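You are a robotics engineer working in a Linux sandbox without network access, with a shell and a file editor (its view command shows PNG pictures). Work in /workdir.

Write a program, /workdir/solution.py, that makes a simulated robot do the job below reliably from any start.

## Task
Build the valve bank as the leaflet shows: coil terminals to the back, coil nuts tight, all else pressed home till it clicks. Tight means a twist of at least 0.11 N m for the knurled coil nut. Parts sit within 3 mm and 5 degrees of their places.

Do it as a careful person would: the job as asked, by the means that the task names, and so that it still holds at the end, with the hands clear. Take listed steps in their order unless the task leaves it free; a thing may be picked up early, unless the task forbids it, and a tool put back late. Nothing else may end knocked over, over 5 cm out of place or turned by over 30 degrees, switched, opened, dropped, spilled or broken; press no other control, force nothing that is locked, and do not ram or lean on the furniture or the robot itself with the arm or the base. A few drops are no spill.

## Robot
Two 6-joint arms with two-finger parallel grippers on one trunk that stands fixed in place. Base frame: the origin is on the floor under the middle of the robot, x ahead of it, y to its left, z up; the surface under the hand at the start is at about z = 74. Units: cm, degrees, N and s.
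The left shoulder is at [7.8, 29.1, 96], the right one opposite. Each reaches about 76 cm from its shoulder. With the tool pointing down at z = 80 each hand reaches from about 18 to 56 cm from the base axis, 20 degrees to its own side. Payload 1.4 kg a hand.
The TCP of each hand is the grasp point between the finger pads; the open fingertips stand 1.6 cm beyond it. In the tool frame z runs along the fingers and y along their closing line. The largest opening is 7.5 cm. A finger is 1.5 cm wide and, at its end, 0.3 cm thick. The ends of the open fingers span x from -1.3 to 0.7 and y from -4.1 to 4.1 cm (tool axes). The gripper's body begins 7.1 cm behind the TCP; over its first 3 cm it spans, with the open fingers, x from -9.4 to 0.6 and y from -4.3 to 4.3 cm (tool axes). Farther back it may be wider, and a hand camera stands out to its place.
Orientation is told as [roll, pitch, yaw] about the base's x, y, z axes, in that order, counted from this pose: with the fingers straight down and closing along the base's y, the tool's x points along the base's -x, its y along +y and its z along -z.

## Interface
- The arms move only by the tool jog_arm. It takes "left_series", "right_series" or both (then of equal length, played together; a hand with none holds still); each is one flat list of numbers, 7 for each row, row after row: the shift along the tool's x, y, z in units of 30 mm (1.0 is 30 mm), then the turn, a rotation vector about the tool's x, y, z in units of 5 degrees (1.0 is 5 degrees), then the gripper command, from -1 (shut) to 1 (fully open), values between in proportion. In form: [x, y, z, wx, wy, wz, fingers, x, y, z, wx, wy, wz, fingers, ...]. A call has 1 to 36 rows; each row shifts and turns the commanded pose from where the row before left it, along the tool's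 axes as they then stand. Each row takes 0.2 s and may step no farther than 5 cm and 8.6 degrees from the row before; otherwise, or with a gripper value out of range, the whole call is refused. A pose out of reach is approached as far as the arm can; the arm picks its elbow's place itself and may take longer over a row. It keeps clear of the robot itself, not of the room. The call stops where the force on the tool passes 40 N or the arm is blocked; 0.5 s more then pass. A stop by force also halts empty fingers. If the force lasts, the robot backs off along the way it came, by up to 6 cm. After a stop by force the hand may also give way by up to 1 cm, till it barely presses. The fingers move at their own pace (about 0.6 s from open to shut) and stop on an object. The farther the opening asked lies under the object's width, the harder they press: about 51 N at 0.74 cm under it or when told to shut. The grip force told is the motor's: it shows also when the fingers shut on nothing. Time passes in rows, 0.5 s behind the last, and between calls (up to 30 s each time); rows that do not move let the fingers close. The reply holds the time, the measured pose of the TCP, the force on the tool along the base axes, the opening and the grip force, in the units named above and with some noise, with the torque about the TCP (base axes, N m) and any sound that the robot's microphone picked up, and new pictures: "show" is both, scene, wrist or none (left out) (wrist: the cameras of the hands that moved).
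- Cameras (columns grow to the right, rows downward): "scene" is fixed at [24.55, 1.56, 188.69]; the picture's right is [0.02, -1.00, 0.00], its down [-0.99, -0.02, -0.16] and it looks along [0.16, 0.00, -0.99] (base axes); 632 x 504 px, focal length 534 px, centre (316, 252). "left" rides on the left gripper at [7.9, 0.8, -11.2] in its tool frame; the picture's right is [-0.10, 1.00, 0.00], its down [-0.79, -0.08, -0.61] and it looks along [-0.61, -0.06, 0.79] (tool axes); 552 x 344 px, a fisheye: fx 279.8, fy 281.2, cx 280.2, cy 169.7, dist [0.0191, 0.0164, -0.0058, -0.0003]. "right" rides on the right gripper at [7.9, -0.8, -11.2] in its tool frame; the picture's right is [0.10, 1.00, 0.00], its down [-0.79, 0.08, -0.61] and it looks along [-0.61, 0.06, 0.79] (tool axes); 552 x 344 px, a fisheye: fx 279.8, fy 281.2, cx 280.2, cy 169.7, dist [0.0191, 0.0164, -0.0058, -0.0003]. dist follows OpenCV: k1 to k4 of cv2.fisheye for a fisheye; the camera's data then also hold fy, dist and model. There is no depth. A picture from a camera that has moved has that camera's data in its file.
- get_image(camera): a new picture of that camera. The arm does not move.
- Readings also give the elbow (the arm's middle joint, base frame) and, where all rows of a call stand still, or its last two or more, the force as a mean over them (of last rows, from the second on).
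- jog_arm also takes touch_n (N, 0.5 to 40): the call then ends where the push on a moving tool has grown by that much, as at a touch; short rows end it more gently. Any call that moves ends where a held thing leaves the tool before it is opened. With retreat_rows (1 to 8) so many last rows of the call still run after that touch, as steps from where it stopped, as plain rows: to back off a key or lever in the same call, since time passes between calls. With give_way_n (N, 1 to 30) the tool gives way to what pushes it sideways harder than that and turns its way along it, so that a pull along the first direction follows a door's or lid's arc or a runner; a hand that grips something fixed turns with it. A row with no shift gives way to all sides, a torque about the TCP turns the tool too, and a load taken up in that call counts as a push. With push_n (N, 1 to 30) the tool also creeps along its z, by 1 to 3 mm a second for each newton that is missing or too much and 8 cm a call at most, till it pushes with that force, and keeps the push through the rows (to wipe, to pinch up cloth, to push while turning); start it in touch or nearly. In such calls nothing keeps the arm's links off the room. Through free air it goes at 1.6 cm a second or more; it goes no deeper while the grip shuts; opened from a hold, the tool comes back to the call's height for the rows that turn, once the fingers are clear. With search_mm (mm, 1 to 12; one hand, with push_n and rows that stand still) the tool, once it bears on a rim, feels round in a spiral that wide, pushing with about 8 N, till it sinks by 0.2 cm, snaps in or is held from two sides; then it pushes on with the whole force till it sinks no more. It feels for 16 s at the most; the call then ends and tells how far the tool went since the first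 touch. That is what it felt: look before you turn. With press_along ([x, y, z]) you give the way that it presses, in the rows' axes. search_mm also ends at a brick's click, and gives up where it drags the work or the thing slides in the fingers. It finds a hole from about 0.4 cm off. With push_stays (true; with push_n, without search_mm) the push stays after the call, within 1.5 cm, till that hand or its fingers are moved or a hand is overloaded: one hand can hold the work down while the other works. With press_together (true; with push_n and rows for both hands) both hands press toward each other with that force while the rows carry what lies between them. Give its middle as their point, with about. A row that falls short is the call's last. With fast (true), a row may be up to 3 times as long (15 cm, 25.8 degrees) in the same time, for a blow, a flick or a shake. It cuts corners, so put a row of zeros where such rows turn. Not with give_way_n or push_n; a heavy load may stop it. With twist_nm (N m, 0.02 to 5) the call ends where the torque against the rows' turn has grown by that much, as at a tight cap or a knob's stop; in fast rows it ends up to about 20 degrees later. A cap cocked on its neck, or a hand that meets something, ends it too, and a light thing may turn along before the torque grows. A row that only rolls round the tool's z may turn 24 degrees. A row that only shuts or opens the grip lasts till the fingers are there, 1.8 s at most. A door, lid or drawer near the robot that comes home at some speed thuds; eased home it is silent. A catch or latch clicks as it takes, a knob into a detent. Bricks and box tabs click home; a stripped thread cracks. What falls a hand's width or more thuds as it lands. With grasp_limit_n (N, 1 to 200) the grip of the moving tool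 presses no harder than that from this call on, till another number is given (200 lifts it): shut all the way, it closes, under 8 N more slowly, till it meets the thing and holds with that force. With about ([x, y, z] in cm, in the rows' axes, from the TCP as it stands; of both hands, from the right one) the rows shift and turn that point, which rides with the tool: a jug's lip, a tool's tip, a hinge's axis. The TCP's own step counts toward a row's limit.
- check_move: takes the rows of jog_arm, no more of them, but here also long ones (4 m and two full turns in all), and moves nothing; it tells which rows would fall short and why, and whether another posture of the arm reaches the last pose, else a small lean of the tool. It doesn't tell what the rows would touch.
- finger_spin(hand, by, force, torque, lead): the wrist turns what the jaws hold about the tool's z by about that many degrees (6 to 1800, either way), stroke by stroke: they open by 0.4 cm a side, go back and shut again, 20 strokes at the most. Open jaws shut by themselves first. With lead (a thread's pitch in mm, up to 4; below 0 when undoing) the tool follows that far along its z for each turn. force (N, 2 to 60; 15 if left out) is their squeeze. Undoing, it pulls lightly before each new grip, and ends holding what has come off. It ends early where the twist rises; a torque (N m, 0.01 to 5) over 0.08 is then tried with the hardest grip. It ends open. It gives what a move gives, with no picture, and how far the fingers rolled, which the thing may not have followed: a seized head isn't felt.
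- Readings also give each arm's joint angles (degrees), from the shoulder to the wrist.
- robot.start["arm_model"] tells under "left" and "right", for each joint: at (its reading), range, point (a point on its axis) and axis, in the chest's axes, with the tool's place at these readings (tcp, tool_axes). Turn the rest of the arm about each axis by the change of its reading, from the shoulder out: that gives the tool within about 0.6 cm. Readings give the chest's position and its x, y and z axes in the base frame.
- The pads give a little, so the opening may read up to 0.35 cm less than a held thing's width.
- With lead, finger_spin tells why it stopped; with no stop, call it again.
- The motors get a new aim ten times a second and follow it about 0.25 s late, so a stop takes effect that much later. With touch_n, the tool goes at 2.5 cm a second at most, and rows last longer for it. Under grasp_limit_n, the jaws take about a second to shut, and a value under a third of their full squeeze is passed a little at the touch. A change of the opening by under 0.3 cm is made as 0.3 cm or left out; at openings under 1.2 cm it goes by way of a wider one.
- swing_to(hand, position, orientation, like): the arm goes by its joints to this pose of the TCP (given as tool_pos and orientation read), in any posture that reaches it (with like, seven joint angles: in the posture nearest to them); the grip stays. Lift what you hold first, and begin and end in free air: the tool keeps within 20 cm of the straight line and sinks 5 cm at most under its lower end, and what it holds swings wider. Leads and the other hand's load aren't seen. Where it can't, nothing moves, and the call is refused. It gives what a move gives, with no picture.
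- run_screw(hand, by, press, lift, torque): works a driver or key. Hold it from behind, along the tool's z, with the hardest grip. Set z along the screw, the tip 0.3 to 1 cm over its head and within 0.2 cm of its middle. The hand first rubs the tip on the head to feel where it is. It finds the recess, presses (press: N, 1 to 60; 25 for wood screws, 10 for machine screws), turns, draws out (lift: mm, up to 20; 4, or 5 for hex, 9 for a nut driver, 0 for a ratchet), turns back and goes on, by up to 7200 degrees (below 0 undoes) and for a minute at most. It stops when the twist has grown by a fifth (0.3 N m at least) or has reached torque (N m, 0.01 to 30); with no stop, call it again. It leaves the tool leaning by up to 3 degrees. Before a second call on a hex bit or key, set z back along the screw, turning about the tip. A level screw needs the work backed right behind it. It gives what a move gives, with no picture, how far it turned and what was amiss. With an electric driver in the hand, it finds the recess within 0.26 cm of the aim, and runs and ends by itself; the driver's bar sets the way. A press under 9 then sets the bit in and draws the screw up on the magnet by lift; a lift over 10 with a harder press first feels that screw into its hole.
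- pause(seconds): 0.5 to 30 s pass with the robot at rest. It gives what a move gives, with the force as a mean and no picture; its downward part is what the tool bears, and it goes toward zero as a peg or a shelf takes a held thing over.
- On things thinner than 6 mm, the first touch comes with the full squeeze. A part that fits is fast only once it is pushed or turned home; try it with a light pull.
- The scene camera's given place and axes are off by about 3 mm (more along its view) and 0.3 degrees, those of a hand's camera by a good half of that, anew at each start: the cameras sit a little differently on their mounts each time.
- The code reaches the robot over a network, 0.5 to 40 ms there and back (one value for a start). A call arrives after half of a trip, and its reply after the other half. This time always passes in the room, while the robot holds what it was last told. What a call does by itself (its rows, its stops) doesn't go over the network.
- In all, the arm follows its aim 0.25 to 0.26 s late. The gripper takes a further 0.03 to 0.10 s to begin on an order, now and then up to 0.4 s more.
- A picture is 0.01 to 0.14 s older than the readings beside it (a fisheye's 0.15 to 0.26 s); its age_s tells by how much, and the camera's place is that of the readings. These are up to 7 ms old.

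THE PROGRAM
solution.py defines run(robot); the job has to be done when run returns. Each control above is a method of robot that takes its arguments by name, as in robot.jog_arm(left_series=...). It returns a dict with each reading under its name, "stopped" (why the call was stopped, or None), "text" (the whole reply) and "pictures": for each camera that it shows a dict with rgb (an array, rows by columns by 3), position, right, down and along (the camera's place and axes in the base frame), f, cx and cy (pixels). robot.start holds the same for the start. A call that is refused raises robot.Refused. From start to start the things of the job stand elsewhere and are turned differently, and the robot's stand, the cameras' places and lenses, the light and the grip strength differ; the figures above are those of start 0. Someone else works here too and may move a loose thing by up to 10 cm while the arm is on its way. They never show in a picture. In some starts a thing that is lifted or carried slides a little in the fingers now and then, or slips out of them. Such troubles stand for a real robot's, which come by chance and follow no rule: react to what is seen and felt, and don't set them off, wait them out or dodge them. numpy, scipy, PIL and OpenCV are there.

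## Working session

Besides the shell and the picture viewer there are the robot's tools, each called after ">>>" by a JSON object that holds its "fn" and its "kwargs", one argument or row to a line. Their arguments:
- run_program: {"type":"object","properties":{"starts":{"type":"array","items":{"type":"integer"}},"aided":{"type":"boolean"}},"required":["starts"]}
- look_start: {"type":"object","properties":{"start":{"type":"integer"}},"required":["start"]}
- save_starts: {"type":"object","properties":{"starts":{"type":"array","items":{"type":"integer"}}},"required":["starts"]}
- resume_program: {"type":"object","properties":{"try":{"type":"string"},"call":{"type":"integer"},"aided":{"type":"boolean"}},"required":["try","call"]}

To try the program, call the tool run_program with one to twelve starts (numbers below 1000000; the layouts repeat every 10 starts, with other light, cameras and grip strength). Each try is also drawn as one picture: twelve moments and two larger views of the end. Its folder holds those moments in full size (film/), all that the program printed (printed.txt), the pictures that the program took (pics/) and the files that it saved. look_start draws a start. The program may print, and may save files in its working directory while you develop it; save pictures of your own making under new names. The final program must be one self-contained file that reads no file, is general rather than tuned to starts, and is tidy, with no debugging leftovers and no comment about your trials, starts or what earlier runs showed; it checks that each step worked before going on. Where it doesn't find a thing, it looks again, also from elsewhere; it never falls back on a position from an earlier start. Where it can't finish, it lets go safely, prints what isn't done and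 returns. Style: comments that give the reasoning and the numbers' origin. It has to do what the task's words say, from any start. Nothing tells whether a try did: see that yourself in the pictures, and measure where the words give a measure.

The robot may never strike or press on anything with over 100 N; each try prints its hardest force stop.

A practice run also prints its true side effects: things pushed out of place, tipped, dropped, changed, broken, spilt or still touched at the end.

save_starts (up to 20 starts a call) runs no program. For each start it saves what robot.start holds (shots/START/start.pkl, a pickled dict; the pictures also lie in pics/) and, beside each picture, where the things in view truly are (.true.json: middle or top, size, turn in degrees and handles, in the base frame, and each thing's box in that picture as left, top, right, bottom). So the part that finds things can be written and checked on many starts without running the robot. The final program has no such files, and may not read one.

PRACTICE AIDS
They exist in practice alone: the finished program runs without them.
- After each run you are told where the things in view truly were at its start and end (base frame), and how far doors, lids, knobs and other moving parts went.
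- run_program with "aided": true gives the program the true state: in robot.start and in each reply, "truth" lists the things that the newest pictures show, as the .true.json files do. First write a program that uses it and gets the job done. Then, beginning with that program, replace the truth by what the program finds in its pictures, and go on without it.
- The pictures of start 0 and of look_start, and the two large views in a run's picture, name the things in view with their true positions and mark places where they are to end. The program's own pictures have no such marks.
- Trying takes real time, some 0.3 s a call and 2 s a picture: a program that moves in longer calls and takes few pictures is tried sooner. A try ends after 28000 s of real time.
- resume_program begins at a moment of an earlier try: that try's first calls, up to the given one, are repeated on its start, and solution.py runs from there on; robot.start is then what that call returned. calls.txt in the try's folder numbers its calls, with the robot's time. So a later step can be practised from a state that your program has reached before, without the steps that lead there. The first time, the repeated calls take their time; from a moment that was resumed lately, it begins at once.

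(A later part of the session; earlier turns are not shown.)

```bash
cd /workdir; cat src/f_room.py src/g_plan.py
```

```text
# ---------------------------------------------------------------- the bench
CELL, CORNER, CELLS = 0.2, np.array([-10.0, -110.0]), (550, 1000)      # the height map's grid


def cells(points):
    index = np.clip((points[..., :2] - CORNER) / CELL + 0.5, 0, np.array(CELLS) - 1).astype(int)
    return index[..., 0], index[..., 1]


def height_map(things):
    """The top of the bench and of these things, cell by cell."""
    out = np.full(CELLS, TABLE, np.float32)
    for thing in things:
        rim = cells(carry(thing.pose, thing.kind.solid.points))
        i, j = np.mgrid[rim[0].min():rim[0].max() + 1, rim[1].min():rim[1].max() + 1].reshape(2, -1)
        eyes = np.column_stack([CORNER[0] + i * CELL, CORNER[1] + j * CELL, np.full(len(i), 150.0)])
        drop = thing.kind.solid.cast(carry(inverse(thing.pose), eyes), np.tile(-thing.pose[2, :3], (len(i), 1)))[0]
        out[i, j] = np.maximum(out[i, j], 150 - drop)
    return out


def widened(heights, margin):
    size = 2 * int(round(margin / CELL)) + 1
    return cv2.dilate(heights, cv2.getStructuringElement(cv2.MORPH_ELLIPSE, (size, size)))


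class Thing:
    """Something on the bench, with its best known pose."""

    def __init__(self, kind, place):
        self.kind, self.pose = kind, place

    @property
    def middle(self):
        return carry(self.pose, self.kind.solid.middle)


def shapes(things):
    return [(thing.kind.solid, thing.pose) for thing in things]


class Bench:
    """What lies where. The manifold, as the scene camera first shows it, fixes the frame for both arms."""

    def __init__(self, picture):
        # The bench is 80 by 120 cm, with the manifold near its middle and square to it.
        finder = Finder(picture, [], lambda p: (np.abs(p[..., 0] - 54) < 36) & (np.abs(p[..., 1] + 8) < 50))
        _, match, place = finder.search(MANIFOLD, (50, -8), 20, yaws=np.arange(-15, 16, 3))
        for _ in range(2):
            fit = Fit(picture, [(MANIFOLD.solid, place)], [], place[:3, 3], spread(1, 1, 0.01, 0.01, 0.01, 3), reach=8)
            place = fit.motion @ place
        if match < 1 or fit.share < 0.5:
            raise Snag("the manifold is not in sight")
        self.manifold = Thing(MANIFOLD, place)
        self.fixed, self.built, self.loose, self.mirages = [self.manifold], [], [], []
        self.floor = height_map(self.fixed)

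    def covers(self, points):
        return (np.abs(points[..., 0] - 54) < 36) & (np.abs(points[..., 1] - self.manifold.pose[1, 3]) < 59)

    def things(self, *but):
        return [thing for thing in self.fixed + self.built + self.loose if thing not in but]

    def search(self, finder, kind, spot, reach, rests=None):
        """As Finder.search, on the bench and on whatever else near the spot could bear a part."""
        found = []
        for level in np.unique(self.floor[cells(lattice(spot, 1.5, 1.5))].round(1)) if kind is not RACK else [TABLE]:
            score, match, place = finder.search(kind, spot, reach, rests, level=level)
            borne = kind is RACK or abs(self.floor[cells(carry(place, kind.solid.middle))] - level) < 0.2
            found.append((score * (1 if borne else 0.6), match, place))
        return max(found, key=lambda f: f[0])

    def find(self, finder, kind, count, centre, reach):
        """Adds up to so many things of a kind that a picture shows within reach of a spot."""
        spots = finder.seeds(kind, centre, reach)[:5 * count + 2]
        found = [self.search(finder, kind, spot, 1 + kind.solid.radius / 3) for spot in spots]
        for _, match, place in sorted(found, key=lambda f: -f[0]):
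            thing = Thing(kind, place)
            taken = [t for t in self.things() + self.mirages if t.kind is kind]
            if count and match > 0.35 and all(norm(t.middle - thing.middle) > 1.7 for t in taken):
                log('   found',kind.name,thing.middle,round(match,2),np.argmax(-kind.downs@place[2,:3])) #DEBUG
                slack = spread(0.3, 0.3, 0.01, 0.01, 0.01, 4)
                thing.pose = Fit(finder.picture, shapes([thing]), finder.known, thing.middle, slack, 4, 1.5).motion @ place
                (self.fixed if kind is RACK else self.loose).append(thing)
                count -= 1

    def survey(self, picture, wanted):
        """Finds the leaflet, the rack and the wanted kinds anew, big ones first so that they explain their pixels."""
        centre = self.manifold.pose[:3, 3]
        finder = Finder(picture, shapes([self.manifold] + self.built), self.covers)
        leaflet = finder.search(LEAFLET, centre + [28, 0, 0], 16, yaws=np.arange(-12, 13, 3))[2]
        self.fixed, self.loose = [self.manifold, Thing(LEAFLET, leaflet), Thing(PLATFORM, np.eye(4))], []
        for kind in [RACK] + sorted(dict.fromkeys(wanted), key=lambda k: -k.bulk):
            finder.known = shapes(self.things())
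            self.floor = height_map([t for t in self.fixed + self.built if t.kind in (MANIFOLD, RACK, PLATE, *VALVES)])
            self.find(finder, kind, max(wanted.count(kind), 1), centre + [4, 0, 0], 60)

# ---------------------------------------------------------------- grips
# Spots on a finger's inner face (tool x, z) that may meet a part, and a price for lying near the edge.
PADS = [(0.2, 1.25, 2.5), (-0.1, 1.1, 1.2), (-0.35, 0.9, 1.2), (-0.15, 0.6, 0.4), (-0.5, 0.1, 0.0)]
ROUND = np.arange(0.0, 360, 15)


class Grips:
    """The ways to hold a kind of part, as poses of the tool in the part's frame.

    Each family is a closing axis, a width, the points to grip, a price, and whether the part can be fitted so held.
    """

    def __init__(self, *families):
        rows = []
        for axis, width, points, price, fits in families:
            across = unit(np.cross(axis, EZ if abs(axis[2]) < 0.5 else EY))
            for sign, point, (x, z, edge) in itertools.product((1, -1), points, PADS):
                frame = pose(np.column_stack([across, sign * axis, np.cross(across, sign * axis)]), point)
                rows += [(tool, point, width, price + edge, fits) for tool in frame @ spin(EY, np.arange(0.0, 360, 10)) @ shift(-x, 0, -z)]
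        self.tools, self.points, self.widths, self.prices, self.fits = map(np.array, zip(*rows))


def stem_grips(width, heights, length):
    return Grips((EY, width, [(0, 0, z) for z in heights], 0, True), (EZ, length, [(0, 0, length / 2)], 3, False))


VALVE_GRIPS = Grips((EY, 2.2, [(-0.2, 0, 1.8)], 0, True), (EY, 2.2, [(-2.4, 0, 2.0), (2.4, 0, 2.0)], 5, False),
                    (EZ, BODY, [(-1.3, 0, 1.4)], 0, False), (EZ, BODY, [(-2.7, y, 1.4) for y in both(0.3)], 4, False),
                    (EX, 0.78, [(TUBE, 0, 4.3), (TUBE, 0, 5.0)], 1, False),
                    *[(axis, 0.78, [(TUBE, 0, 4.6)], 5, False) for axis in unit(np.array([(1, 1, 0), (1, -1, 0)]))])
GRIPS = {PLATE: Grips((EY, 2.2, [(0, 0, 1.1)], 0, True), (EY, 2.2, [(-2.4, 0, 1.1), (2.4, 0, 1.1)], 5, False),
                      (EZ, 1.78, [(x, 0, 0.9) for x in (-2.4, 0, 2.4)], 2, False)),
         COIL_KIND: Grips((EY, 2.14, [(0, 0, 1.6)], 0, True), (EZ, 2.52, [(0, 0, 1.3)], 2, False)),
         NUT_KIND: Grips((EY, 2.05, [(0, 0, 0.65), (0, 0, 0.85)], 0, True), (EZ, NUT, [(0, 0, 0.6)], 2, False)),
         STOPPER: stem_grips(1.26, [2.05], 2.8), SILENCER: stem_grips(1.72, [2.9], 4.6),
         NIPPLE: stem_grips(1.7, [2.3], 4.85), GAUGE: Grips((EY, 3.9, [(0, 0, 3.25)], 0, True)),
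         **dict.fromkeys(VALVES, VALVE_GRIPS)}


def hand_points():
    """Points round the fingers' rims (x, z, thickness), and on the gripper's body, its motor and the camera."""
    corners = np.array([(0.63, -5.1, 2.3), (0.63, -1.1, 0.67), (0.58, 1.6, 0.3), (-0.3, 1.6, 0.3), (-0.63, 1.46, 0.3),
                        (-2.52, -1.1, 0.67), (-4.87, -5.1, 2.3)])
    rim = np.vstack([np.linspace(a, b, int(norm(b - a) / 0.65) + 1, endpoint=False) for a, b in zip(corners, corners[1:])])
    blocks = [((-9.4, 0.8), both(4.6), (-10, -7.0)), ((-6, 0.6), both(4.3), (-7.0, -5.1)), ((-8.6, -0.2), both(4.2), (-21, -12)),
              ((6.3, 9.5), both(2.4), (-12.9, -9.7)), ((2, 5), both(1.5), (-13, -11))]
    body = []
    for block in blocks:
        grid = np.stack(np.meshgrid(*[np.linspace(a, b, int((b - a) / 2.3) + 2) for a, b in block]), axis=-1).reshape(-1, 3)
        body.append(grid[np.isclose(grid[:, :, None], block).any(axis=(1, 2))])
    return rim, np.vstack(body)


FINGER_RIM, HAND_BODY = hand_points()


def finger_points(tools, widths, gaps, swept=True):
    """Points of both fingers, opened by a gap a side; if swept, also where they pass as they shut."""
    x, z, thick = FINGER_RIM.T
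    gaps = np.broadcast_to(gaps, widths.shape)[:, None]
    inner = 0 * thick + (0.1 if swept else gaps) + 0 * gaps
    y = widths[:, None] / 2 + np.hstack([inner, (inner + gaps + thick) / 2, gaps + thick])
    y = np.hstack([y, -y])
    return carry(tools, np.stack([np.tile(x, 6) + 0 * y, y, np.tile(z, 6) + 0 * y], axis=-1))


def lowest_tip(tools):
    """Height of the fingers' lowest corner, for level closing lines."""
    return carry(tools, [(0.58, 0, 1.6), (-0.3, 0, 1.6)])[..., 2].min(axis=-1)


def headroom(heights, points):
    return (points[..., 2] - heights[cells(points)]).min(axis=-1)


class Space:
    """Prices for tool poses among some things; the hand comes and goes vertically, so a height map serves."""

    def __init__(self, things, support):
        heights = height_map(things)
        # What is no higher than the part's support may be touched; the rest needs a margin from above too.
        self.near = [(widened(heights + 0.6 * m * (heights > support + 0.1), m), price) for m, price in ((0.2, 0), (0.4, 3), (0.8, 1))]
        self.far = [(widened(heights, m) + 0.8 * m, price) for m, price in ((0.8, 0), (1.4, 3), (2.4, 0.7))]

    def price(self, arm, tools, widths, gaps):
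        q = arm.joints_for(tools)
        room = arm.room(q)
        # Best are a slight lean toward the camera, which then sees the part well, and joints far from their ends.
        lean = np.degrees(np.arcsin(np.clip(-tools[:, 2, 0], -1, 1)))
        # A nearly straight elbow magnifies the aim's scatter and the friction in the force reading.
        out = np.maximum(1 - room / 15, 0) ** 2 * 4 + np.maximum(60 - q[:, 2], 0) ** 2 / 220 + ((lean - 10) / 30) ** 2
        out = np.where(room > 1, out, np.inf)
        live = np.flatnonzero(room > 1)
        for some in np.array_split(live, len(live) // 3000 + 1):
            for maps, points in ((self.near, finger_points(tools[some], widths[some], gaps[some])), (self.far, carry(tools[some], HAND_BODY))):
                where = cells(points)
                for heights, price in maps:
                    out[some] += np.where((points[..., 2] < heights[where]).any(axis=1), price or np.inf, 0)
        return out


def underside(kind, place):
    return carry(place, kind.solid.points)[:, 2].min()


@functools.lru_cache(None)
def usable(kind, up):
    """The grips that come from above, close about level and miss the part, when this way of its frame is up."""
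    grips, up = GRIPS[kind], unit(np.array(up, float))
    slant = np.abs(grips.tools[:, :3, 1] @ up)
    some = np.flatnonzero((grips.tools[:, :3, 2] @ up < -0.3) & (slant < (0.3 if kind.round else 0.1)))
    keep = []
    for g in some:
        points = np.vstack([finger_points(grips.tools[[g]], grips.widths[[g]], 0.25, False)[0], carry(grips.tools[g], HAND_BODY)])
        points = points[norm(np.cross(points - kind.solid.middle, up)) < kind.solid.radius]
        keep.append(not len(points) or np.isinf(kind.solid.cast(points - 0.3 * up, np.tile(up, (len(points), 1)))[0]).all())
    return some[np.array(keep, bool)]


class Options:
    """Every way for either arm to hold a part at any of some poses, with its price.

    skews tilt and turn the hand off the part's faces, in degrees; the shutting fingers then right the part.
    """

    def __init__(self, arms, space, kind, places, gaps=(0.7,), skews=((0, 0),)):
        grips, low, rows = GRIPS[kind], underside(kind, places[0]), []
        pairs = [(k, g) for k, place in enumerate(places) for g in usable(kind, tuple(place[2, :3].round(2)))]
        k, g = np.array(pairs, int).reshape(-1, 2).T
        square, centre = places[k] @ grips.tools[g], carry(places[k], grips.points[g, None])[:, 0]
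        for tilt, yaw in skews:
            about = pose(turn(tilt * unit(np.cross(square[:, :3, 1], EZ)) + yaw * EZ), centre)
            tools = about @ shift(-centre) @ square
            some = np.flatnonzero(lowest_tip(tools) > low - 0.02)
            for (a, arm), gap_ in itertools.product(enumerate(arms), gaps):
                wide = np.full(len(some), gap_ + 0.02 * (abs(tilt) + abs(yaw)))
                price = space.price(arm, tools[some], grips.widths[g[some]], wide)
                price += 3 * (gap_ < 0.5) + 0.25 * (abs(tilt) + abs(yaw)) + 8 * np.abs(square[some, 2, 1])
                rows += [(a, k[i], g[i], w, p, tools[i], bool(tilt or yaw)) for i, w, p in zip(some, wide, price) if p < np.inf]
        columns = list(zip(*rows)) or [()] * 7
        self.arm, self.place, self.grip = [np.array(c, int) for c in columns[:3]]
        self.gap, self.price, self.tool, self.skewed = [np.array(c) for c in columns[3:]]
        self.places, self.size = places, (len(arms), len(grips.tools))

    def by_grip(self, extra=0.0):
        """The lowest price for each arm and grip."""
        out = np.full(self.size, np.inf)
        np.minimum.at(out, (self.arm, self.grip), self.price + extra)
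        return out

    def best(self, arm, grip, extra=0.0):
        return np.argmin(np.where((self.arm == arm) & (self.grip == grip), self.price + extra, np.inf))


def alike(kind, place):
    """The poses that a round part cannot be told apart in."""
    return place @ spin(EZ, ROUND if kind.round else ROUND[:1])


def swept(prices, count):
    """The worst price met from each of the ROUND places on through so many more, clockwise."""
    return np.max([np.roll(prices, k, axis=-1) for k in range(count + 1)], axis=0)


def free_spots(things, radius, count):
    """Well spread spots near the robot where a part can be set down with the most room round it."""
    free = ndimage.distance_transform_edt(height_map(things) < TABLE + 0.1) * CELL - radius
    spots = np.stack(np.meshgrid(np.arange(28, 45.0), np.arange(-48, 44.0), [TABLE]), axis=-1).reshape(-1, 3)
    room = free[cells(spots)]
    merit, out = np.where(room > 0.8, np.minimum(room, 5) - 0.05 * np.abs(spots[:, 0] - 36) - 0.03 * np.abs(spots[:, 1]), -np.inf), []
    while len(out) < count and merit.max() > -np.inf:
        out.append(spots[merit.argmax()])
        merit[norm(spots - out[-1]) < 7] = -np.inf
    return out


def pick_options(arms, others, thing, skewed=False):
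    skews = list(itertools.product((0, 13, -13), (0, 18, -18))) if skewed else [(0, 0)]
    space = Space(others, underside(thing.kind, thing.pose))
    return Options(arms, space, thing.kind, alike(thing.kind, thing.pose), (0.7, 0.35), skews)


def pick_price(arms, others, thing):
    picks = pick_options(arms, others, thing)
    return (picks.price + GRIPS[thing.kind].prices[picks.grip]).min(initial=np.inf)


class Plan:
    """The cheapest chain of grips from the bench to a part's seat, setting it down on the way where need be."""

    STEP = 14.0         # the price of one more setting down and picking up

    def __init__(self, bench, arms, thing, step):
        self.arms, self.thing, self.others, self.grips = arms, thing, bench.things(thing), GRIPS[thing.kind]
        seats = alike(thing.kind, step.start)
        ends = Options(arms, Space(self.others, step.support), thing.kind, seats, (0.6, 0.35))
        table = np.full(ends.size + (len(seats),), np.inf)
        # Fingertips that reach nearly down to the seat would take the push off the part.
        low = 8 * np.maximum(step.support + 0.5 - lowest_tip(ends.tool.reshape(-1, 4, 4)), 0)
        np.minimum.at(table, (ends.arm, ends.grip, ends.place), ends.price + low)
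        self.finish = swept(table, step.run).min(axis=-1) + np.where(self.grips.fits, 0, np.inf)
        self.stops, self.onward, self.put = None, None, np.full(self.finish.shape, np.inf)

    def add_stops(self):
        """Prices setting the part down, at any free spot, yaw and way up, by what it then takes to finish."""
        kind, now = self.thing.kind, self.thing.pose
        rest = np.argmax(-kind.downs @ now[2, :3])
        rests = sorted({0, rest}) if rest < kind.usual else range(len(kind.rests))
        places, states, risks = [], [], []
        for spot, k in itertools.product(free_spots(self.others, kind.solid.radius, 10 if len(rests) < 3 else 5), rests):
            same = kind.round and abs(kind.rests[k][2, 2]) > 0.99
            states += list(len(places) + np.arange(len(ROUND)) * (not same))
            places += list(shift(spot) @ spin(EZ, ROUND) @ kind.rests[k])
            risks += [0.04 * norm(spot - now[:3, 3]) + 8 * (k >= kind.usual)] * len(ROUND)
        stops = self.stops = Options(self.arms, Space(self.others, TABLE), kind, np.array(places))
        state, risk = np.array(states)[stops.place], np.array(risks)[stops.place]
        for _ in range(4):
            value = np.full(len(places), np.inf)
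            rest_of_way = np.minimum(self.finish, self.put)[stops.arm, stops.grip]
            np.minimum.at(value, state, stops.price + self.grips.prices[stops.grip] + rest_of_way)
            self.onward = value[state] + risk + self.STEP
            self.put = stops.by_grip(self.onward)

    def choose(self, favour=lambda picks: 0, aside=False):
        """How to pick the part up where it lies now: the options, the best one's index, and whether it goes home.

        With aside it is to be set down in any case. Gives None where no hand can take it.
        """
        for stage in range(aside, 3):
            if stage == 1 and self.stops is None:
                self.add_stops()
            if stage != 1 or aside:
                picks = pick_options(self.arms, self.others, self.thing, skewed=stage == 2)
            if not len(picks.price):
                continue
            home = np.where(picks.skewed | aside, np.inf, self.finish[picks.arm, picks.grip])
            total = picks.price + self.grips.prices[picks.grip] + np.minimum(home, self.put[picks.arm, picks.grip])
            best = np.argmin(total + favour(picks))
            if total[best] < self.STEP + 2 if stage == 0 else picks.price[best] < 9 and total[best] < np.inf:
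                break
        if not len(picks.price) or total[best] == np.inf:
            return None
        self.total=total[best] #DEBUG
        return picks, best, home[best] <= self.put[picks.arm[best], picks.grip[best]]
```

```bash
cd /workdir; cat src/h_hand.py
```

```text
# ---------------------------------------------------------------- the hands
LOOSE = spread(0.3, 0.3, 0.02, 0.2, 0.2, 6)             # how far a part at rest may be from where it is thought
SEATED = spread(0.05, 0.05, 0.04, 1.0, 0.5, 0.7)
EXACT = spread(0.01, 0.01, 0.01, 0.03, 0.03, 0.03)
FINGERTIP = np.array([0.2, 0, 1.6])
PITCH = 0.125                                           # cm that a nut sinks in a turn, as the pictures show


def resting(kind, place, level):
    """The pose at rest on this level that is nearest to a measured one."""
    down = -place[2, :3]
    if kind.round:
        place = place @ spin(EZ, np.degrees(np.arctan2(down[1], down[0])))
    rest = kind.rests[np.argmax(-kind.downs @ place[2, :3])]
    twist = place[:3, :3] @ rest[:3, :3].T
    yaw = np.degrees(np.arctan2(twist[1, 0] - twist[0, 1], twist[0, 0] + twist[1, 1]))
    return shift(*carry(place, kind.solid.middle)[:2], level) @ spin(EZ, yaw) @ rest


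def tip_poses(spot):
    """Tool poses, by lean and ROUND yaw, whose fingertips reach down to a spot."""
    tools = spin(EZ, ROUND) @ DOWN @ spin(EY, -np.arange(-20.0, 51, 5))[:, None] @ shift(-FINGERTIP)
    tools[..., :3, 3] += spot - np.multiply.outer(lowest_tip(tools), EZ)
    return tools


class Hand(Arm):
    """An arm that knows the bench and what it holds."""

    def __init__(self, robot, side):
        super().__init__(robot, side)
        self.bench, self.thing, self.calibrated = None, None, False
        self.held, self.pinch, self.clarity = None, None, 0.0       # the part's pose and gripped point in the tool

    def own_shapes(self):
        """What of the hand and its load can hide things from its camera."""
        load = [(self.thing.kind.solid, self.tool @ self.held)] if self.thing else []
        return [(finger_shape(self.width), self.tool), (RAIL, self.tool)] + load

    def check_load(self):
        if self.thing and self.width < 0.3:
            self.thing = None
            raise Snag("the part slipped out of the fingers")

    def prices(self, space, tools, width, gap_):
        """Space.price for any array of tool poses."""
        flat = tools.reshape(-1, 4, 4)
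        return space.price(self, flat, np.full(len(flat), width), np.full(len(flat), gap_)).reshape(tools.shape[:-2])

    # -- going about

    def route(self, goal, opening, margin):
        """Joint postures up from here, and over and down to a goal posture, as low over the bench as is safe."""
        things = self.bench.things(self.thing) if self.bench else []
        # Whatever someone else may have moved is no higher than a standing valve.
        heights = np.maximum(widened(height_map(things), margin + 0.4) + margin, TABLE + TIP + 0.5)
        points = np.vstack([HAND_BODY, *finger_points(np.eye(4), np.array([self.width, opening or self.width]), 0.0)]
                           + ([carry(self.held, self.thing.kind.solid.points[::5]) + [0, 0, 1]] if self.thing else []))

        def above(q):
            tool = self.true_pose(q)
            ups = shift(np.outer(np.arange(0, 0.99 - min(headroom(heights, carry(tool, points)), 0)), EZ)) @ tool
            column = self.joints_for(ups)[1:]
            return np.vstack([q, column[np.cumprod(self.room(column) > -2).astype(bool)]])

        up, down = above(self.q), above(goal)[::-1]
        over = np.linspace(up[-1], down[0], int(np.abs(down[0] - up[-1]).max() / 4) + 2)
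        # Where the straight way in the joints is too low, the shoulder lifts the whole arm over it.
        lifts = np.arange(0, 70, 1.5)
        low = headroom(heights, carry(self.true_pose(over[:, None] - lifts[:, None] * np.eye(6)[1]), points)) < -0.3
        need = (low * (lifts + 1.5)).max(axis=1)
        over[:, 1] -= np.minimum(np.maximum.accumulate(need), np.maximum.accumulate(need[::-1])[::-1])
        return np.vstack([up[2::2], over[:1]]), np.vstack([over[1:], down[1::2], goal])

    def travel(self, goal, opening=None, margin=1.6):
        """Goes to a tool pose or posture. Friction alone can trip the force stop, so a stop is tried again."""
        goal = goal if goal.ndim == 1 else self.joints_for(goal)
        if self.room(goal) < -5:
            raise Snag("out of reach")
        for tries in range(3):
            up, onward = self.route(goal, opening, margin + tries)
            self.follow(up, 2.0 / (1 + tries))
            if not self.halted:
                self.follow(onward, 3.5 / (1 + tries), grip=None if opening is None else opening / 3.75 - 1)
            self.check_load()
            if not self.halted:
                return
        raise Snag("the arm was stopped on its way")

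    def rise(self, height):
        self.follow(self.line(self.raised(self.true_pose(self.q), height)), 1.5)

    def park(self):
        goal = PARK * [self.outward, 1, 1, 1, 1, 1]
        if np.abs(self.q - goal).max() > 6:
            self.travel(goal, margin=3.0)

    def view(self, centre, height, yaw, lean):
        """A picture of a spot from above, turned by yaw from the way that the arm reaches out."""
        facing = np.degrees(np.arctan2(*(centre - self.base)[1::-1]))
        tool = shift(centre + height * EZ) @ spin(EZ, facing + yaw) @ shift(-8, 0, 0) @ DOWN @ spin(EY, -lean)
        nearer = shift(np.outer(np.arange(25.0), unit((self.base - centre) * [1, 1, 0]))) @ tool
        self.travel(nearer[np.argmax(self.room(self.solve(nearer)) > 8)], 7.5, 3.0)
        return self.look()

    def calibrate(self):
        """Looks at its own fingers and at the manifold from three sides, which fixes most of the arm's unknowns."""
        for height, yaw, lean in ((14, 0, 10), (12, 45, 25), (12, -45, 20)):
            picture = self.view(self.bench.manifold.pose[:3, 3] + [0, 8 * self.outward, 0], height, yaw, lean)
            self.observe(picture, self.own_shapes()[:1], self.own_shapes()[1:], self.tool[:3, 3], 9 * EXACT, carried=True)
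            self.calibrated |= self.see_bank(picture)
        if not self.calibrated:
            raise Snag("the hand camera does not find the manifold")

    # -- looking

    def others(self, *but):
        return shapes(self.bench.things(self.thing, *but)) + self.own_shapes()

    def see_bank(self, picture):
        manifold = self.bench.manifold
        # The fit turns about the piece of the manifold that is nearest to the hand.
        centre = carry(manifold.pose, [0, np.clip(carry(inverse(manifold.pose), self.tool[:3, 3])[1], -15, 15), DECK])
        return self.observe(picture, shapes([manifold]), self.others(manifold), centre, EXACT, least=0.45) is not None

    def see_seat(self, picture, step):
        """The motion from where a step's seat should be to where the picture shows it, or None."""
        seen, hosts = self.see_bank(picture), [host.thing for host in step.hosts]
        fit = hosts and self.observe(picture, shapes(hosts), self.others(*hosts), hosts[0].pose[:3, 3], SEATED)
        return fit.motion if fit else np.eye(4) if seen else None

    def see_fitted(self, picture, step):
        """How far a part lies off its seat (cm and degrees), or None if it is not there."""
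        motion = self.see_seat(picture, step)
        if motion is None:
            return None
        best = 0.38, None
        for high in np.arange(0, min(step.depth, 1.3) + 0.1, 0.4):
            place = motion @ shift(0, 0, high) @ step.seat
            fit = Fit(picture, [(step.kind.solid, place)], self.others(step.thing), place[:3, 3], spread(0.07, 0.07, 0.2, 2, 2, 3), 4, 2)
            if fit.share > best[0] and fit.count > 20:
                best = fit.share, gap(motion @ step.seat if step.hosts else step.seat, fit.motion @ place)
                log('      fitted',step.name,high,fit.share,fit.count,best[1]); self.fits.append(fit) #DEBUG
        return best[1]

    def see_loose(self, picture, thing, reach):
        """Finds a part anew within reach of where it was; tells whether it is there."""
        kind, others = thing.kind, self.others(thing)
        level, place, guess = underside(kind, thing.pose), thing.pose, np.zeros(3)
        if reach:
            _, match, place = Finder(picture, others, self.bench.covers).search(kind, thing.middle, reach, level=level)
            guess = (carry(place, kind.solid.middle) - thing.middle) * [1, 1, 0]
            log('      find',kind.name,round(match,2),guess,np.argmax(-kind.downs@place[2,:3])) #DEBUG
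            # A part that lies about where it was thought serves as a landmark for the arm.
            if norm(guess) < 1.2:
                place = shift(-guess) @ place
            else:
                guess = guess * 1e-6
            if match < 0.2:
                return False
        fit = self.observe(picture, [(kind.solid, place)], others, carry(place, kind.solid.middle), LOOSE, guess)
        if fit is not None:
            thing.pose = resting(kind, fit.motion @ place, level)
        return fit is not None

    def see_held(self, picture, slack, slides=(0.0, 0.6, 1.2, 1.8, -0.5)):
        """Measures how the part lies in the fingers, also if it has slid or swung; slack is in the bench's axes."""
        self.check_load()
        solid, place, centre = self.thing.kind.solid, self.tool @ self.held, carry(self.tool, self.pinch)
        others = self.others()[:-1]
        # The pads leave it free only to slide along them and to turn about the closing line.
        pads = np.linalg.inv(spread(9, 0.04, 9, 0.5, 20, 0.5 if self.width > 1 else 5, axes=self.tool))
        down, best = unit(np.cross(self.tool[:3, 1], np.cross(self.tool[:3, 1], EZ))), (0.0, None, 0.0)
        for swing, slide in itertools.product((0, 12, -12, 25, -25), slides):
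            start = pose(turn(swing * self.tool[:3, 1]), centre + slide * down) @ shift(-centre) @ place
            doubt = slack + (spread(0.15, 0.15, 0.3, 4, 4, 4) if swing or slide else 0)
            fit = Fit(picture, [(solid, start)], others, centre, np.linalg.inv(np.linalg.inv(doubt) + pads), 8, 2)
            # A change has to match clearly better than no change.
            merit = fit.share * fit.count / (fit.count + 20) - 0.08 * bool(swing or slide)
            if merit > best[0]:
                best = merit, fit.motion @ start, fit.share
                log('      held',swing,slide,round(fit.share,2),fit.count,gap(place,best[1])); self.fits.append(fit) #DEBUG
            if best[2] > 0.85 * self.clarity:
                break
        if best[2] > 0.3:
            self.held, self.clarity = inverse(self.tool) @ best[1], max(best[2], 0.5)
        return best[2] > 0.3

    # -- picking up and setting down

    def grasp(self, thing, tool, point, width, gap_):
        """From above the part: goes down round a point of it, looks once more, shuts, and measures the hold."""
        level, offset = underside(thing.kind, thing.pose), inverse(thing.pose) @ tool
        pinch, before = carry(inverse(tool), point), thing.middle
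        self.follow(self.line(self.raised(tool, 2.8)), 2.0, grip=min((width + 2 * gap_) / 3.75 - 1, 1))
        if not self.see_loose(self.look(), thing, 0):
            raise Snag("the part is not where it was")
        goal = shift(thing.middle - before) @ tool
        self.poise(self.raised(goal, 1.8), pinch, 0.9, 0.7, 0.3 * gap_ + 0.05, 3)
        # Where the fingertips come close to the bench, they go on till they touch it, which tells the height best.
        air = finger_points(goal, np.array([width]), gap_, False)[..., 2].min() - level
        touched = air < 0.3
        self.poise(goal, pinch, *((0.7, 0.5) if touched else (0, 0.18)), 0.14, 3)
        if touched:
            self.lower(self.tool[2, 3] - goal[2, 3] + air + 0.8, pinch)
            self.relax()
        low = finger_points(self.tool, np.array([self.width]), 0.0, False)[..., 2].min()
        log('      touch',touched,air,low-level) #DEBUG
        self.shut()
        log('    grasp',thing.kind.name,'width',self.width,width,self.reply[self.side+'_finger_force'],gap(self.tool,goal)) #DEBUG
        if not width - 0.5 < self.width < width + 0.45:
            self.open(max(self.width, width) + 2 * gap_)
            raise Snag("the fingers missed the part")
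        held = inverse(shift(0, 0, level - low if touched and low - level < 0.5 else 0) @ self.tool) @ thing.pose
        # Shutting squares the part to the pads and centres it between them.
        centre, closing = carry(held @ inverse(thing.pose), point + thing.middle - before), (held @ offset)[:3, 1]
        self.thing, self.pinch, self.clarity = thing, centre * [1, 0, 1], 0.5
        self.held = pose(turn(np.degrees(np.cross(closing, EY))), self.pinch) @ shift(-centre) @ held
        self.see_held(self.look(), spread(0.3, 0.3, 0.04 if touched else 0.15, 1.5, 1.5, 5), [0.0])

    def let_go(self, gap_):
        self.relax()
        self.open(self.width + 0.1 + 2 * gap_)
        self.thing = None

    def set_down(self, place, tool, gap_):
        """Puts the part on a place, with the hand about at this tool pose."""
        thing = self.thing
        if thing.kind.round:
            roll = inverse(place) @ tool @ self.held
            place = place @ spin(EZ, np.degrees(np.arctan2(roll[1, 0] - roll[0, 1], roll[0, 0] + roll[1, 1])))
        self.travel(self.raised(place @ inverse(self.held), 2.5))
        self.see_held(self.look(), spread(0.08, 0.08, 0.3, 3, 3, 3))
        goal = place @ inverse(self.held)
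        self.poise(goal, self.pinch, 0.8, 0.6, 0.4, 4)
        self.lower(self.tool[2, 3] - goal[2, 3] + 1.0, self.pinch)
        self.check_load()
        thing.pose = resting(thing.kind, self.tool @ self.held, TABLE)
        self.let_go(gap_)

    def put_away(self):
        """Sets the part down at a free spot, however it lies in the fingers."""
        kind, others = self.thing.kind, self.bench.things(self.thing)
        rests = np.vstack([alike(kind, rest) for rest in kind.rests])
        spots = shift(np.array(free_spots(others, kind.solid.radius, 6)))
        places = spots[:, None, None] @ spin(EZ, ROUND)[:, None] @ rests
        tools = places @ inverse(self.held)
        # Fingertips that stand out below the part leave it a little way to fall.
        fall = np.maximum(TABLE + 0.1 + np.abs(tools[..., 2, 1]) * (self.width / 2 + 1) - lowest_tip(tools), 0)
        tools[..., 2, 3] += fall
        prices = self.prices(Space(others, TABLE), tools, self.width, 0.7) + 10 * fall + 20 * np.abs(tools[..., 2, 1])
        prices += 8 * (np.arange(len(rests)) >= len(rests) * kind.usual / len(kind.rests))
        best = np.unravel_index(prices.argmin(), prices.shape)
        self.set_down(shift(0, 0, fall[best]) @ places[best], tools[best], 0.7)

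    # -- fitting

    def way_in(self, space, step):
        """The pose, and the gap to open by, at which the part as it is really held is best put on its seat."""
        seats, best = alike(step.kind, step.start), (np.inf, None, None)
        tools = seats @ inverse(self.held)
        # If the fingertips land up to 0.4 cm before the part is home, a push on its top does the rest.
        tools = shift(np.outer(np.clip(step.support + 0.1 - lowest_tip(tools), 0, 0.4), EZ)) @ tools
        for gap_, extra_price in ((0.6, 0), (0.35, 3), (0.15, 8)):
            prices = self.prices(space, tools, self.width, gap_) + extra_price
            prices = np.minimum(swept(prices, step.run), prices + 20)
            if prices.min() < best[0]:
                best = prices.min(), seats[prices.argmin()], gap_
        if best[0] == np.inf:
            raise Snag("the part sits askew in the fingers")
        return best[1:]

    def offer(self, step):
        """Lines the part up just above its seat and lowers it; gives the seat as last seen and the gap to open by."""
        space = Space(self.bench.things(self.thing), step.support)
        start, gap_ = self.way_in(space, step)
        entry = shift(0, 0, step.seat[2, 3] + step.depth - start[2, 3])
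        hover = self.over(entry @ start @ inverse(self.held), self.held[:3, 3], 2.3)
        if norm(gap(self.tool, hover)[:3]) > 2.5 or norm(gap(self.tool, hover)[3:]) > 10:
            self.travel(hover)
        motion, sure = np.eye(4), False
        for k in range(6):
            picture, before = self.look(), self.held
            seen = self.see_seat(picture, step)
            motion = motion if seen is None else seen
            sure = self.see_held(picture, spread(0.05, 0.05, 0.3, 2, 2, 2)) and (sure or seen is not None)
            if norm(gap(before, self.held) / [1, 1, 1, 15, 15, 15]) > 0.35:
                gap_ = self.way_in(space, step)[1]
            goal, tip = entry @ motion @ start @ inverse(self.held), self.held[:3, 3]
            if not self.poise(goal, tip, 0.65, 0.35, 0.07 if k < 2 else 0.1, 10 if step.kind.round else 0.8) and (sure or k):
                break
        if not sure:
            raise Snag("the part or its seat is not in sight")
        log('    entry',k,gap(entry@motion@start,self.tool@self.held)) #DEBUG
        self.lower(self.tool[2, 3] - goal[2, 3] + 1.2, tip)
        self.check_load()
        return motion @ step.seat, gap_

    def arc(self, axis, tool, angles):
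        """Joint postures that swing a tool pose round a vertical axis, as far as the arm can follow."""
        path = self.joints_for(shift(axis) @ spin(EZ, angles) @ shift(-axis) @ tool)
        return path[np.cumprod(self.room(path) > -1).astype(bool)]

    def twist(self, axis, angle, **options):
        """Turns what it grips clockwise, by the angle at most; tells how far it got."""
        before, path = self.tool, self.arc(axis, self.tool, np.linspace(0, -angle, int(angle / 7) + 2)[1:])
        if len(path):
            self.follow(path, **options)
        return -gap(before, self.tool)[5]

    def catch(self, step, seat):
        """Starts a nut on its thread, which takes it within a quarter turn; a light pull then tells whether it has."""
        tip = self.held[:3, 3]
        self.press(tip, (3, 5))
        self.twist(seat[:3, 3], 100, push=4, rest=2)
        self.relax()
        before = self.tool[2, 3]
        self.send(self.paced([self.pressing(-3, tip)]), rest=1)
        log('      pull',self.tool[2,3]-before,gap(seat,self.tool@self.held),self.reply[self.side+'_ft_force']) #DEBUG
        return self.tool[2, 3] - before < 0.45

    def enter(self, step, seat):
        """Presses a part into its seat, feeling round for it if need be; tells whether it is in."""
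        tip = self.held[:3, 3]

        def inside():
            self.check_load()
            return self.clicked() or carry(self.tool, tip)[2] - seat[2, 3] < 0.5 * step.depth + 0.25

        self.press(tip, (4, 8))
        if not inside():
            self.send([], rest=6, push_n=8, search_mm=4, press_along=(-self.tool[2, :3]).tolist())
            log('      search',carry(self.tool,tip)-seat[:3,3],self.reply['time']) #DEBUG
        if inside() or step.depth == PIN:
            self.press(tip, (8, 12) if step.kind is COIL_KIND else (12, 16, 20, 24))
        return inside()

    def insert(self, step):
        """Puts the held part on its seat, lets go and draws back; tells whether it clicked."""
        thing, kind, self.heard = self.thing, step.kind, ""
        for _ in range(4):
            seat, gap_ = self.offer(step)
            home = self.catch(step, seat) if kind is NUT_KIND else self.enter(step, seat)
            say('    pressed',step.name,home,self.clicked(),gap(seat, self.tool @ self.held)) #DEBUG
            if home:
                break
            self.relax()
            self.rise(2.0)
        else:
            raise Snag("the part does not find its seat")
        self.let_go(gap_)
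        thing.pose, step.thing = step.seat, thing
        self.bench.loose.remove(thing)
        self.bench.built.append(thing)
        self.rise(np.clip(carry(step.start, kind.solid.middle * 2)[2] + 0.8 - lowest_tip(self.tool), 2.0, 3.5))
        return self.clicked()

    def tap_pose(self, step):
        """The price and pose for pushing a part home with the shut fingertips."""
        top = (-0.2, 0, BODY) if step.kind in VALVES else (-1.15 * (step.kind is COIL_KIND), 0, 2 * step.kind.solid.middle[2])
        spot = carry(step.seat, top)
        tools = tip_poses(spot + 0.1 * EZ)
        prices = self.prices(Space(self.bench.things(), spot[2]), tools, 0.0, 0.0)
        return prices.min(), tools.reshape(-1, 4, 4)[prices.argmin()]

    def tap(self, step):
        """Pushes a part that stands proud home; tells whether it clicked."""
        goal, self.heard = self.tap_pose(step)[1], ""
        self.travel(self.over(goal, FINGERTIP, 3.5), 2.5)
        motion = self.see_seat(self.look(), step)
        goal = shift(0, 0, min(step.depth, 1.0)) @ (goal if motion is None else motion @ goal)
        self.shut()
        self.poise(goal, FINGERTIP, 0.7, 0.5, 0.1, 10)
        self.lower(self.tool[2, 3] - goal[2, 3] + 1.5, FINGERTIP)
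        self.press(FINGERTIP, (5, 10, 15, 20, 24, 30))
        self.relax()
        self.rise(3.0)
        self.open(4.5)
        return self.clicked()

    def stroke_pose(self, step):
        """The price, starting pose and angle of the best stroke that turns a nut."""
        # The fingertips stay 0.35 cm above the coil, which leaves them 0.85 cm of the nut.
        tools = tip_poses(step.seat[:3, 3] + 0.35 * EZ)
        prices = self.prices(Space(self.bench.things(step.thing), step.support), tools, 2.05, 0.9)
        prices = np.array([swept(prices, count) + 60 / count for count in range(2, 12)])
        count, lean, yaw = np.unravel_index(prices.argmin(), prices.shape)
        return prices.min(), tools[lean, yaw], 15.0 * (count + 2)

    def tighten(self, step, high):
        """Runs a nut down stroke by stroke and pulls it tight.

        Even a few N against the tube lever its valve over. So each grip is lined up with care and kept light,
        until the nut is nearly down; from then on a stroke ends at a twist well above the 0.11 N m asked.
        """
        _, start, span = self.stroke_pose(step)
        say('    stroke',_,span,np.degrees(np.arcsin(-start[2,0])),np.degrees(np.arctan2(-start[0,1],start[1,1]))) #DEBUG
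        self.travel(self.over(start, FINGERTIP, 2.0), 3.8)
        motion, misses, stops = np.eye(4), 0, 0
        for _ in range(int(3600 / span) + 6):
            step.thing.pose = shift(0, 0, high) @ step.seat
            seen = self.see_seat(self.look(), step)
            motion = motion if seen is None else seen
            axis = carry(motion, step.seat[:3, 3])
            goal = shift(axis - step.seat[:3, 3] + max(high - 0.25, 0) * EZ) @ start
            self.poise(shift(0, 0, 0.08) @ goal, FINGERTIP, 0, 0.2, 0.16, 10)
            turned, last, self.heard = 0.0, high < 0.02, ""
            e0=gap(goal,self.tool) #DEBUG
            if -0.2 < self.tool[2, 3] - goal[2, 3] < 0.4 and norm(gap(self.tool, goal)[:2]) < 0.5:
                self.shut(200 if last else 12)
            if 1.7 < self.width < 2.2:
                w0=self.width #DEBUG
                turned = self.twist(axis, span, push=1.5, **({"twist_nm": 0.25} if last else {}))
                stops = stops + 1 if "torque" in self.halted and (turned < 15 or not stops) else int("torque" in self.halted)
                high = max(high - turned / 360 * PITCH * (self.width > 1.7), 0)
            misses = misses + 1 if self.width < 1.7 or self.width > 2.2 else 0
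            log('    stroke',round(high,2),e0[:3],'turned',turned,'z',self.tool[2,3]-goal[2,3],self.width,stops,self.heard,[x[1:] for x in truths(self.reply,axis,2) if 'nut' in x[0]]) #DEBUG
            self.relax()
            self.open(3.8)
            if stops >= 2 or misses >= 3 or "pop" in self.heard:
                break
            # The open fingers go back a little higher, so that they clear the coil.
            back = np.linspace(-turned, 0, int(abs(turned) / 7) + 2)
            self.follow(self.arc(axis, self.over(goal, FINGERTIP, 0.6), back))
        step.thing.pose = step.seat
        self.rise(2.0)
        if stops < 2:
            raise Snag("the nut does not come tight")
```

```bash
cd /workdir; cat src/i_job.py; cat dev/rec.py; cat dev/mk.sh dev/lg.sh
```

```text
# ---------------------------------------------------------------- the job

class Step:
    """One part of the leaflet: its place on the manifold, how deep it goes in (cm), and the steps that it sits on."""

    def __init__(self, name, kind, place, depth, *hosts):
        self.name, self.kind, self.place, self.depth, self.hosts = name, kind, place, depth, hosts
        self.thing, self.done = None, False
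        # A nut is let go on the tip of its tube, after a first twist of 4 times 15 degrees at least.
        self.run = 4 if kind is NUT_KIND else 0
        self.seat = self.start = self.support = None

    def locate(self, manifold):
        self.seat = manifold @ self.place
        self.start = shift(0, 0, self.depth * (self.kind is NUT_KIND)) @ self.seat
        self.support = self.seat[2, 3] + self.depth * (self.kind in (STOPPER, SILENCER, NIPPLE, GAUGE))


def leaflet_steps():
    """The parts in the leaflet's order."""
    *valves, plate = [Step(kind.name, kind, shift(0.08, y, DECK), PIN) for kind, y in zip(VALVES + [PLATE], STATIONS)]
    coils = [Step("coil on the " + v.name, COIL_KIND, v.place @ shift(TUBE, 0, BODY), TIP - BODY, v) for v in valves]
    nuts = [Step("nut on the " + v.name, NUT_KIND, c.place @ shift(0, 0, COIL), TIP - BODY - COIL, v, c)
            for v, c in zip(valves, coils)]
    stoppers = [Step("stopper in the " + v.name, STOPPER, v.place @ shift(FRONT_PORT, 0, BODY - 1.08), 1.08, v)
                for v in valves[2:]]
    # In each pair of end ports the back one comes first, since the hand comes in from the front.
    ends = [Step(name, kind, shift(back * END_PORT[0], left * END_PORT[1], DECK - 1.25), 1.25) for name, kind, back, left in
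            (("back silencer", SILENCER, 1, -1), ("front silencer", SILENCER, -1, -1), ("gauge", GAUGE, 1, 1), ("nipple", NIPPLE, -1, 1))]
    return valves + [plate] + coils + nuts + stoppers + ends


class Job:
    """Works through the leaflet. One hand works at a time, while the other waits at the side."""

    def __init__(self, robot):
        self.robot, self.steps, self.bench = robot, leaflet_steps(), None
        self.hands = [Hand(robot, side) for side in ("left", "right")]
        self.failed = []            # tool poses at which a grip went wrong
        for hand in self.hands:
            hand.reset_aim()

    def use(self, hand):
        self.hands[hand is self.hands[0]].park()
        if not hand.calibrated:
            hand.calibrate()
        return hand

    def handiest(self, price_for):
        """The hand with the lowest price, or the one that is already out if it is nearly as good."""
        prices = [price_for(hand)[0] + 3 * (abs(hand.q[0]) > PARK[0] - 6) for hand in self.hands]
        if min(prices) == np.inf:
            raise Snag("neither hand can get there")
        return self.use(self.hands[np.argmin(prices)])

    # -- finding

    def survey(self):
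        for hand in self.hands:
            hand.park()
        data = self.robot.get_image(camera="scene") #DEBUG
        REC.append(dict(tag='survey',t=self.hands[0].reply['time'],side='scene',pic=small(data['pictures']['scene']),truth=data.get('truth'))); log('    look',len(REC)-1,'survey') #DEBUG
        picture = Picture(data["pictures"]["scene"])
        if self.bench is None:
            self.bench = Bench(picture)
            for hand in self.hands:
                hand.bench = self.bench
            for step in self.steps:
                step.locate(self.bench.manifold.pose)
        self.bench.survey(picture, [step.kind for step in self.steps if not step.thing])

    def hunt(self, kind):
        """Goes over the bench with the hand cameras for a part that the scene camera does not show."""
        for x, y in itertools.product((46, 64, 30), (8, -8, 28, -28, 46, -46)):
            centre, hand = np.array([x, y, TABLE]), self.use(self.hands[y < 0])
            picture = hand.view(centre, 16, 0, 5)
            self.bench.find(Finder(picture, hand.others(), self.bench.covers), kind, 1, centre, 12)
            if self.at_hand(kind):
                return
        raise Snag("it is nowhere to be seen")

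    def at_hand(self, kind):
        return [thing for thing in self.bench.loose if thing.kind is kind]

    # -- fetching

    def approach(self, plan, aside):
        """Brings a hand over the part and has a close look, till the best grip is the one that the hand is set for."""
        thing, hand = plan.thing, None

        def favour(picks):
            price = sum(4.0 * (norm(picks.tool[:, :3, 3] - tool[:3, 3]) < 3) * (norm(turn_of(inverse(tool) @ picks.tool)) < 25)
                        for tool in self.failed)
            if hand is None:
                return price
            return price + 1.5 * (picks.arm != self.hands.index(hand)) + np.minimum(norm(turn_of(inverse(hand.tool) @ picks.tool)) / 20, 2)

        for _ in range(5):
            choice = plan.choose(favour, aside)
            if choice is None:
                return None
            picks, best, _ = choice
            tool = picks.tool[best]
            say('   pick',thing.kind.name,'LR'[picks.arm[best]],thing.middle,'lean',np.degrees(np.arcsin(-tool[2,0])),'yaw',np.degrees(np.arctan2(-tool[0,1],tool[1,1])),'w',plan.grips.widths[picks.grip[best]],'$',picks.price[best],plan.total,choice[2],picks.skewed[best],quiet=True) #DEBUG
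            if hand is self.hands[picks.arm[best]] and norm(turn_of(inverse(hand.tool) @ tool)) < 20:
                return choice
            hand = self.use(self.hands[picks.arm[best]])
            hand.travel(hand.raised(tool, 4.5), 7.5)
            TAG[0]='pick '+thing.kind.name #DEBUG
            picture = hand.look()
            if norm(thing.middle - self.bench.manifold.middle) < 25:
                hand.see_bank(picture)
            if not hand.see_loose(picture, thing, 2.0):
                # What a close look twice fails to show was a glint or a shadow in the scene picture.
                if any(norm(tool[:3, 3] - other[:3, 3]) < 3 for other in self.failed):
                    self.bench.mirages.append(thing)
                self.failed.append(tool)
                raise Snag("the part is not where it was")
        raise Snag("the looks at the part do not agree")

    def fetch(self, thing, step, aside=False):
        """Picks a part up, setting it down and gripping it anew until a hand holds it as its seat needs.

        With aside it is only taken to a free spot. Gives the hand, or None if no hand can take the part.
        """
        plan = Plan(self.bench, self.hands, thing, step)
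        for _ in range(6):
            choice = self.approach(plan, aside)
            if choice is None:
                return None
            picks, best, home = choice
            hand, grip = self.hands[picks.arm[best]], picks.grip[best]
            self.failed.append(picks.tool[best])
            hand.grasp(thing, picks.tool[best], carry(picks.places[picks.place[best]], plan.grips.points[grip]),
                       plan.grips.widths[grip], picks.gap[best])
            self.failed.pop()
            if home:
                return hand
            TAG[0]='put' #DEBUG
            stop = plan.stops.best(picks.arm[best], grip, plan.onward)
            hand.set_down(plan.stops.places[plan.stops.place[stop]], plan.stops.tool[stop], plan.stops.gap[stop])
            if aside:
                return hand
        raise Snag("no grip suits the seat")

    def step_for(self, kind):
        return next(step for step in self.steps if step.kind is kind and not step.thing)

    def bring_forward(self):
        """Moves parts to a free spot that the growing bank would put out of the hands' reach."""
        for thing in [t for t in self.bench.loose if norm(t.middle - self.bench.manifold.middle) < 30]:
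            last = max(k for k, step in enumerate(self.steps) if step.kind is thing.kind)
            others = self.bench.things(thing)
            bank = [Thing(step.kind, step.seat) for step in self.steps[:last] if not step.thing]
            later = pick_price(self.hands, others + bank, thing)
            if later > 9 and later > pick_price(self.hands, others, thing) + 3:
                say('== early',thing.kind.name,thing.middle,later) #DEBUG
                self.fetch(thing, self.step_for(thing.kind), aside=True)

    def make_way(self, thing):
        """For a part that no hand can take: moves a neighbour that is in the way."""
        for other in sorted(self.bench.loose, key=lambda t: norm(t.middle - thing.middle))[1:5]:
            if pick_price(self.hands, self.bench.things(thing, other), thing) < np.inf:
                say('== blocker',other.kind.name,other.middle) #DEBUG
                if self.fetch(other, self.step_for(other.kind), aside=True):
                    return
        raise Snag("no hand can take it")

    # -- building

    def place(self, step):
        """Fetches a step's part and puts it on its seat; gives the hand and whether it clicked."""
        for _ in range(3):
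            if not self.at_hand(step.kind):
                self.survey()
            if not self.at_hand(step.kind):
                self.hunt(step.kind)
            things = sorted(self.at_hand(step.kind), key=lambda t: norm(t.middle - step.seat[:3, 3])
                            + 30 * sum(norm(t.middle - tool[:3, 3]) < 3 for tool in self.failed))
            for thing in things:
                hand = self.fetch(thing, step)
                if hand:
                    TAG[0]='insert '+step.name #DEBUG
                    return hand, hand.insert(step)
            self.make_way(things[0])
        raise Snag("no hand can take it")

    def check(self, step, hand=None):
        """Measures how far a part is off its seat, from where a hand is or else from other sides; None if it is gone."""
        TAG[0]='check '+step.name #DEBUG
        off = hand.see_fitted(hand.look(), step) if hand else None
        for yaw in (0, 35, -35):
            if off is None:
                hand = self.use(self.hands[int(step.seat[1, 3] < 0)])
                off = hand.see_fitted(hand.view(step.seat[:3, 3], 8, yaw, 25), step)
        say('    off',step.name,off,[x[1:] for x in truths(hand.reply,step.thing.middle,1.5) if step.kind.name.split()[0] in x[0]]) #DEBUG
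        return off

    def secure(self, step, hand=None, clicked=False):
        """Sees to it that a part that is on its seat is home, or tight."""
        for tries in range(4):
            off = self.check(step, hand)
            if off is None and not clicked:
                self.bench.built.remove(step.thing)
                step.thing = None
                raise Snag("the part is not on its seat")
            high = 0 if off is None else off[2]
            # A part may have clicked unheard; then it lies flush and two more pushes change nothing.
            if high < 0.3 and (clicked or step.kind is COIL_KIND) or high < 0.12 and tries > 1:
                return
            if step.kind is NUT_KIND:
                hand, clicked = self.handiest(lambda h: h.stroke_pose(step)), True
                TAG[0]='screw' #DEBUG
                hand.tighten(step, high)
            else:
                hand = self.handiest(lambda h: h.tap_pose(step))
                TAG[0]='tap' #DEBUG
                clicked = hand.tap(step)
        raise Snag("the part does not go home")

    def recover(self):
        """Empties the hands and has a new look at the bench."""
        for hand in self.hands:
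            try:
                hand.check_load()
                if hand.thing:
                    hand.put_away()
            except Snag:
                if hand.thing:
                    hand.let_go(0.7)
        self.survey()

    def attempt(self, name, tries, action):
        """Tries an action, with a fresh look after each mishap; tells whether it worked."""
        for k in range(tries):
            try:
                if k:
                    self.recover()
                action()
                return True
            except (Snag, self.robot.Refused) as snag:
                print(f"{name}: {snag}")
                log('SNAG',name,snag) #DEBUG
        return False

    def build(self):
        if not self.attempt("survey", 3, self.survey):
            return
        self.attempt("clearing the way", 3, self.bring_forward)
        for step in self.steps:
            if SKIP(step): continue #DEBUG
            say('=====',step.name,self.hands[0].reply['time'],self.hands[1].reply['time'],round(time.time()-T0)); dump() #DEBUG
            if all(host.thing for host in step.hosts):
                step.done = self.attempt(step.name, 6, lambda: self.secure(step, *([] if step.thing else self.place(step))))
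                if not step.done:
                    self.attempt("tidying", 2, self.recover)


def run(robot):
    job = Job(robot)
    try:
        job.build()
    finally:
        dump() #DEBUG
        for hand in job.hands:
            job.attempt("clearing the hands", 2, hand.park)
    missing = [step.name for step in job.steps if not step.done]
    print("Not done: " + ", ".join(missing) if missing else "The valve bank is built.")

import pickle, time, os, sys
np.set_printoptions(precision=2,suppress=True,linewidth=200)
REC=[]; LAGS=[]
TAG=['']
LOGF=[None]
def log(*a):
    if LOGF[0] is None: LOGF[0]=open('log.txt','w',buffering=1)
    print(*[round(float(x),2) if isinstance(x,(float,np.floating)) else x for x in a],file=LOGF[0])
def say(*a,quiet=True):
    log(*a)
    if not quiet: print(*[round(float(x),2) if isinstance(x,(float,np.floating)) else x for x in a])
def small(p): return {**p,'rgb':cv2.imencode('.jpg',p['rgb'],[1,97,cv2.IMWRITE_JPEG_SAMPLING_FACTOR,cv2.IMWRITE_JPEG_SAMPLING_FACTOR_444])[1].tobytes()}
def dump():
    pickle.dump([{**r,'fits':[dict(pixels=f.edges.pixels.astype('f4'),matched=f.matched.astype('f2'),share=f.share) for f in r.get('fits',[]) if hasattr(f,'edges')]} for r in REC],open('rec.pkl','wb'))
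    pickle.dump(LAGS,open('lags.pkl','wb'))
def extra(reply):
    return [l for l in reply['text'].split('\n') if not l.startswith(('time','left_','right_','chest','left j','right j','stops so far'))]
def truths(reply,near,r=2.5):
    T=reply.get('truth'); T=T['things'] if isinstance(T,dict) else T
    return [(x['name'],x['centre'],x['yaw'],x['tilt']) for x in T or [] if norm(np.array(x['centre'])-near)<r]
T0=time.time()


def SKIP(step): return time.time()-T0>1800
#!/bin/bash
cd /workdir; cat src/*.py dev/rec.py "$@" > solution.py; python3 -m py_compile solution.py
#!/bin/bash
# lg.sh RUN 'from' 'to' [grep -v pattern]
sed -n "/===== $2/,/===== ${3:-zzz}/p" /workdir/runs/$1/log.txt | grep -v "${4:-poise\|pulse\|obs \|held \|look \|found \|fitted\|press [0-9]}" | sed 's/; the commanded pose is now the measured one//; s/  */ /g' | cut -c1-${W:-190}
```

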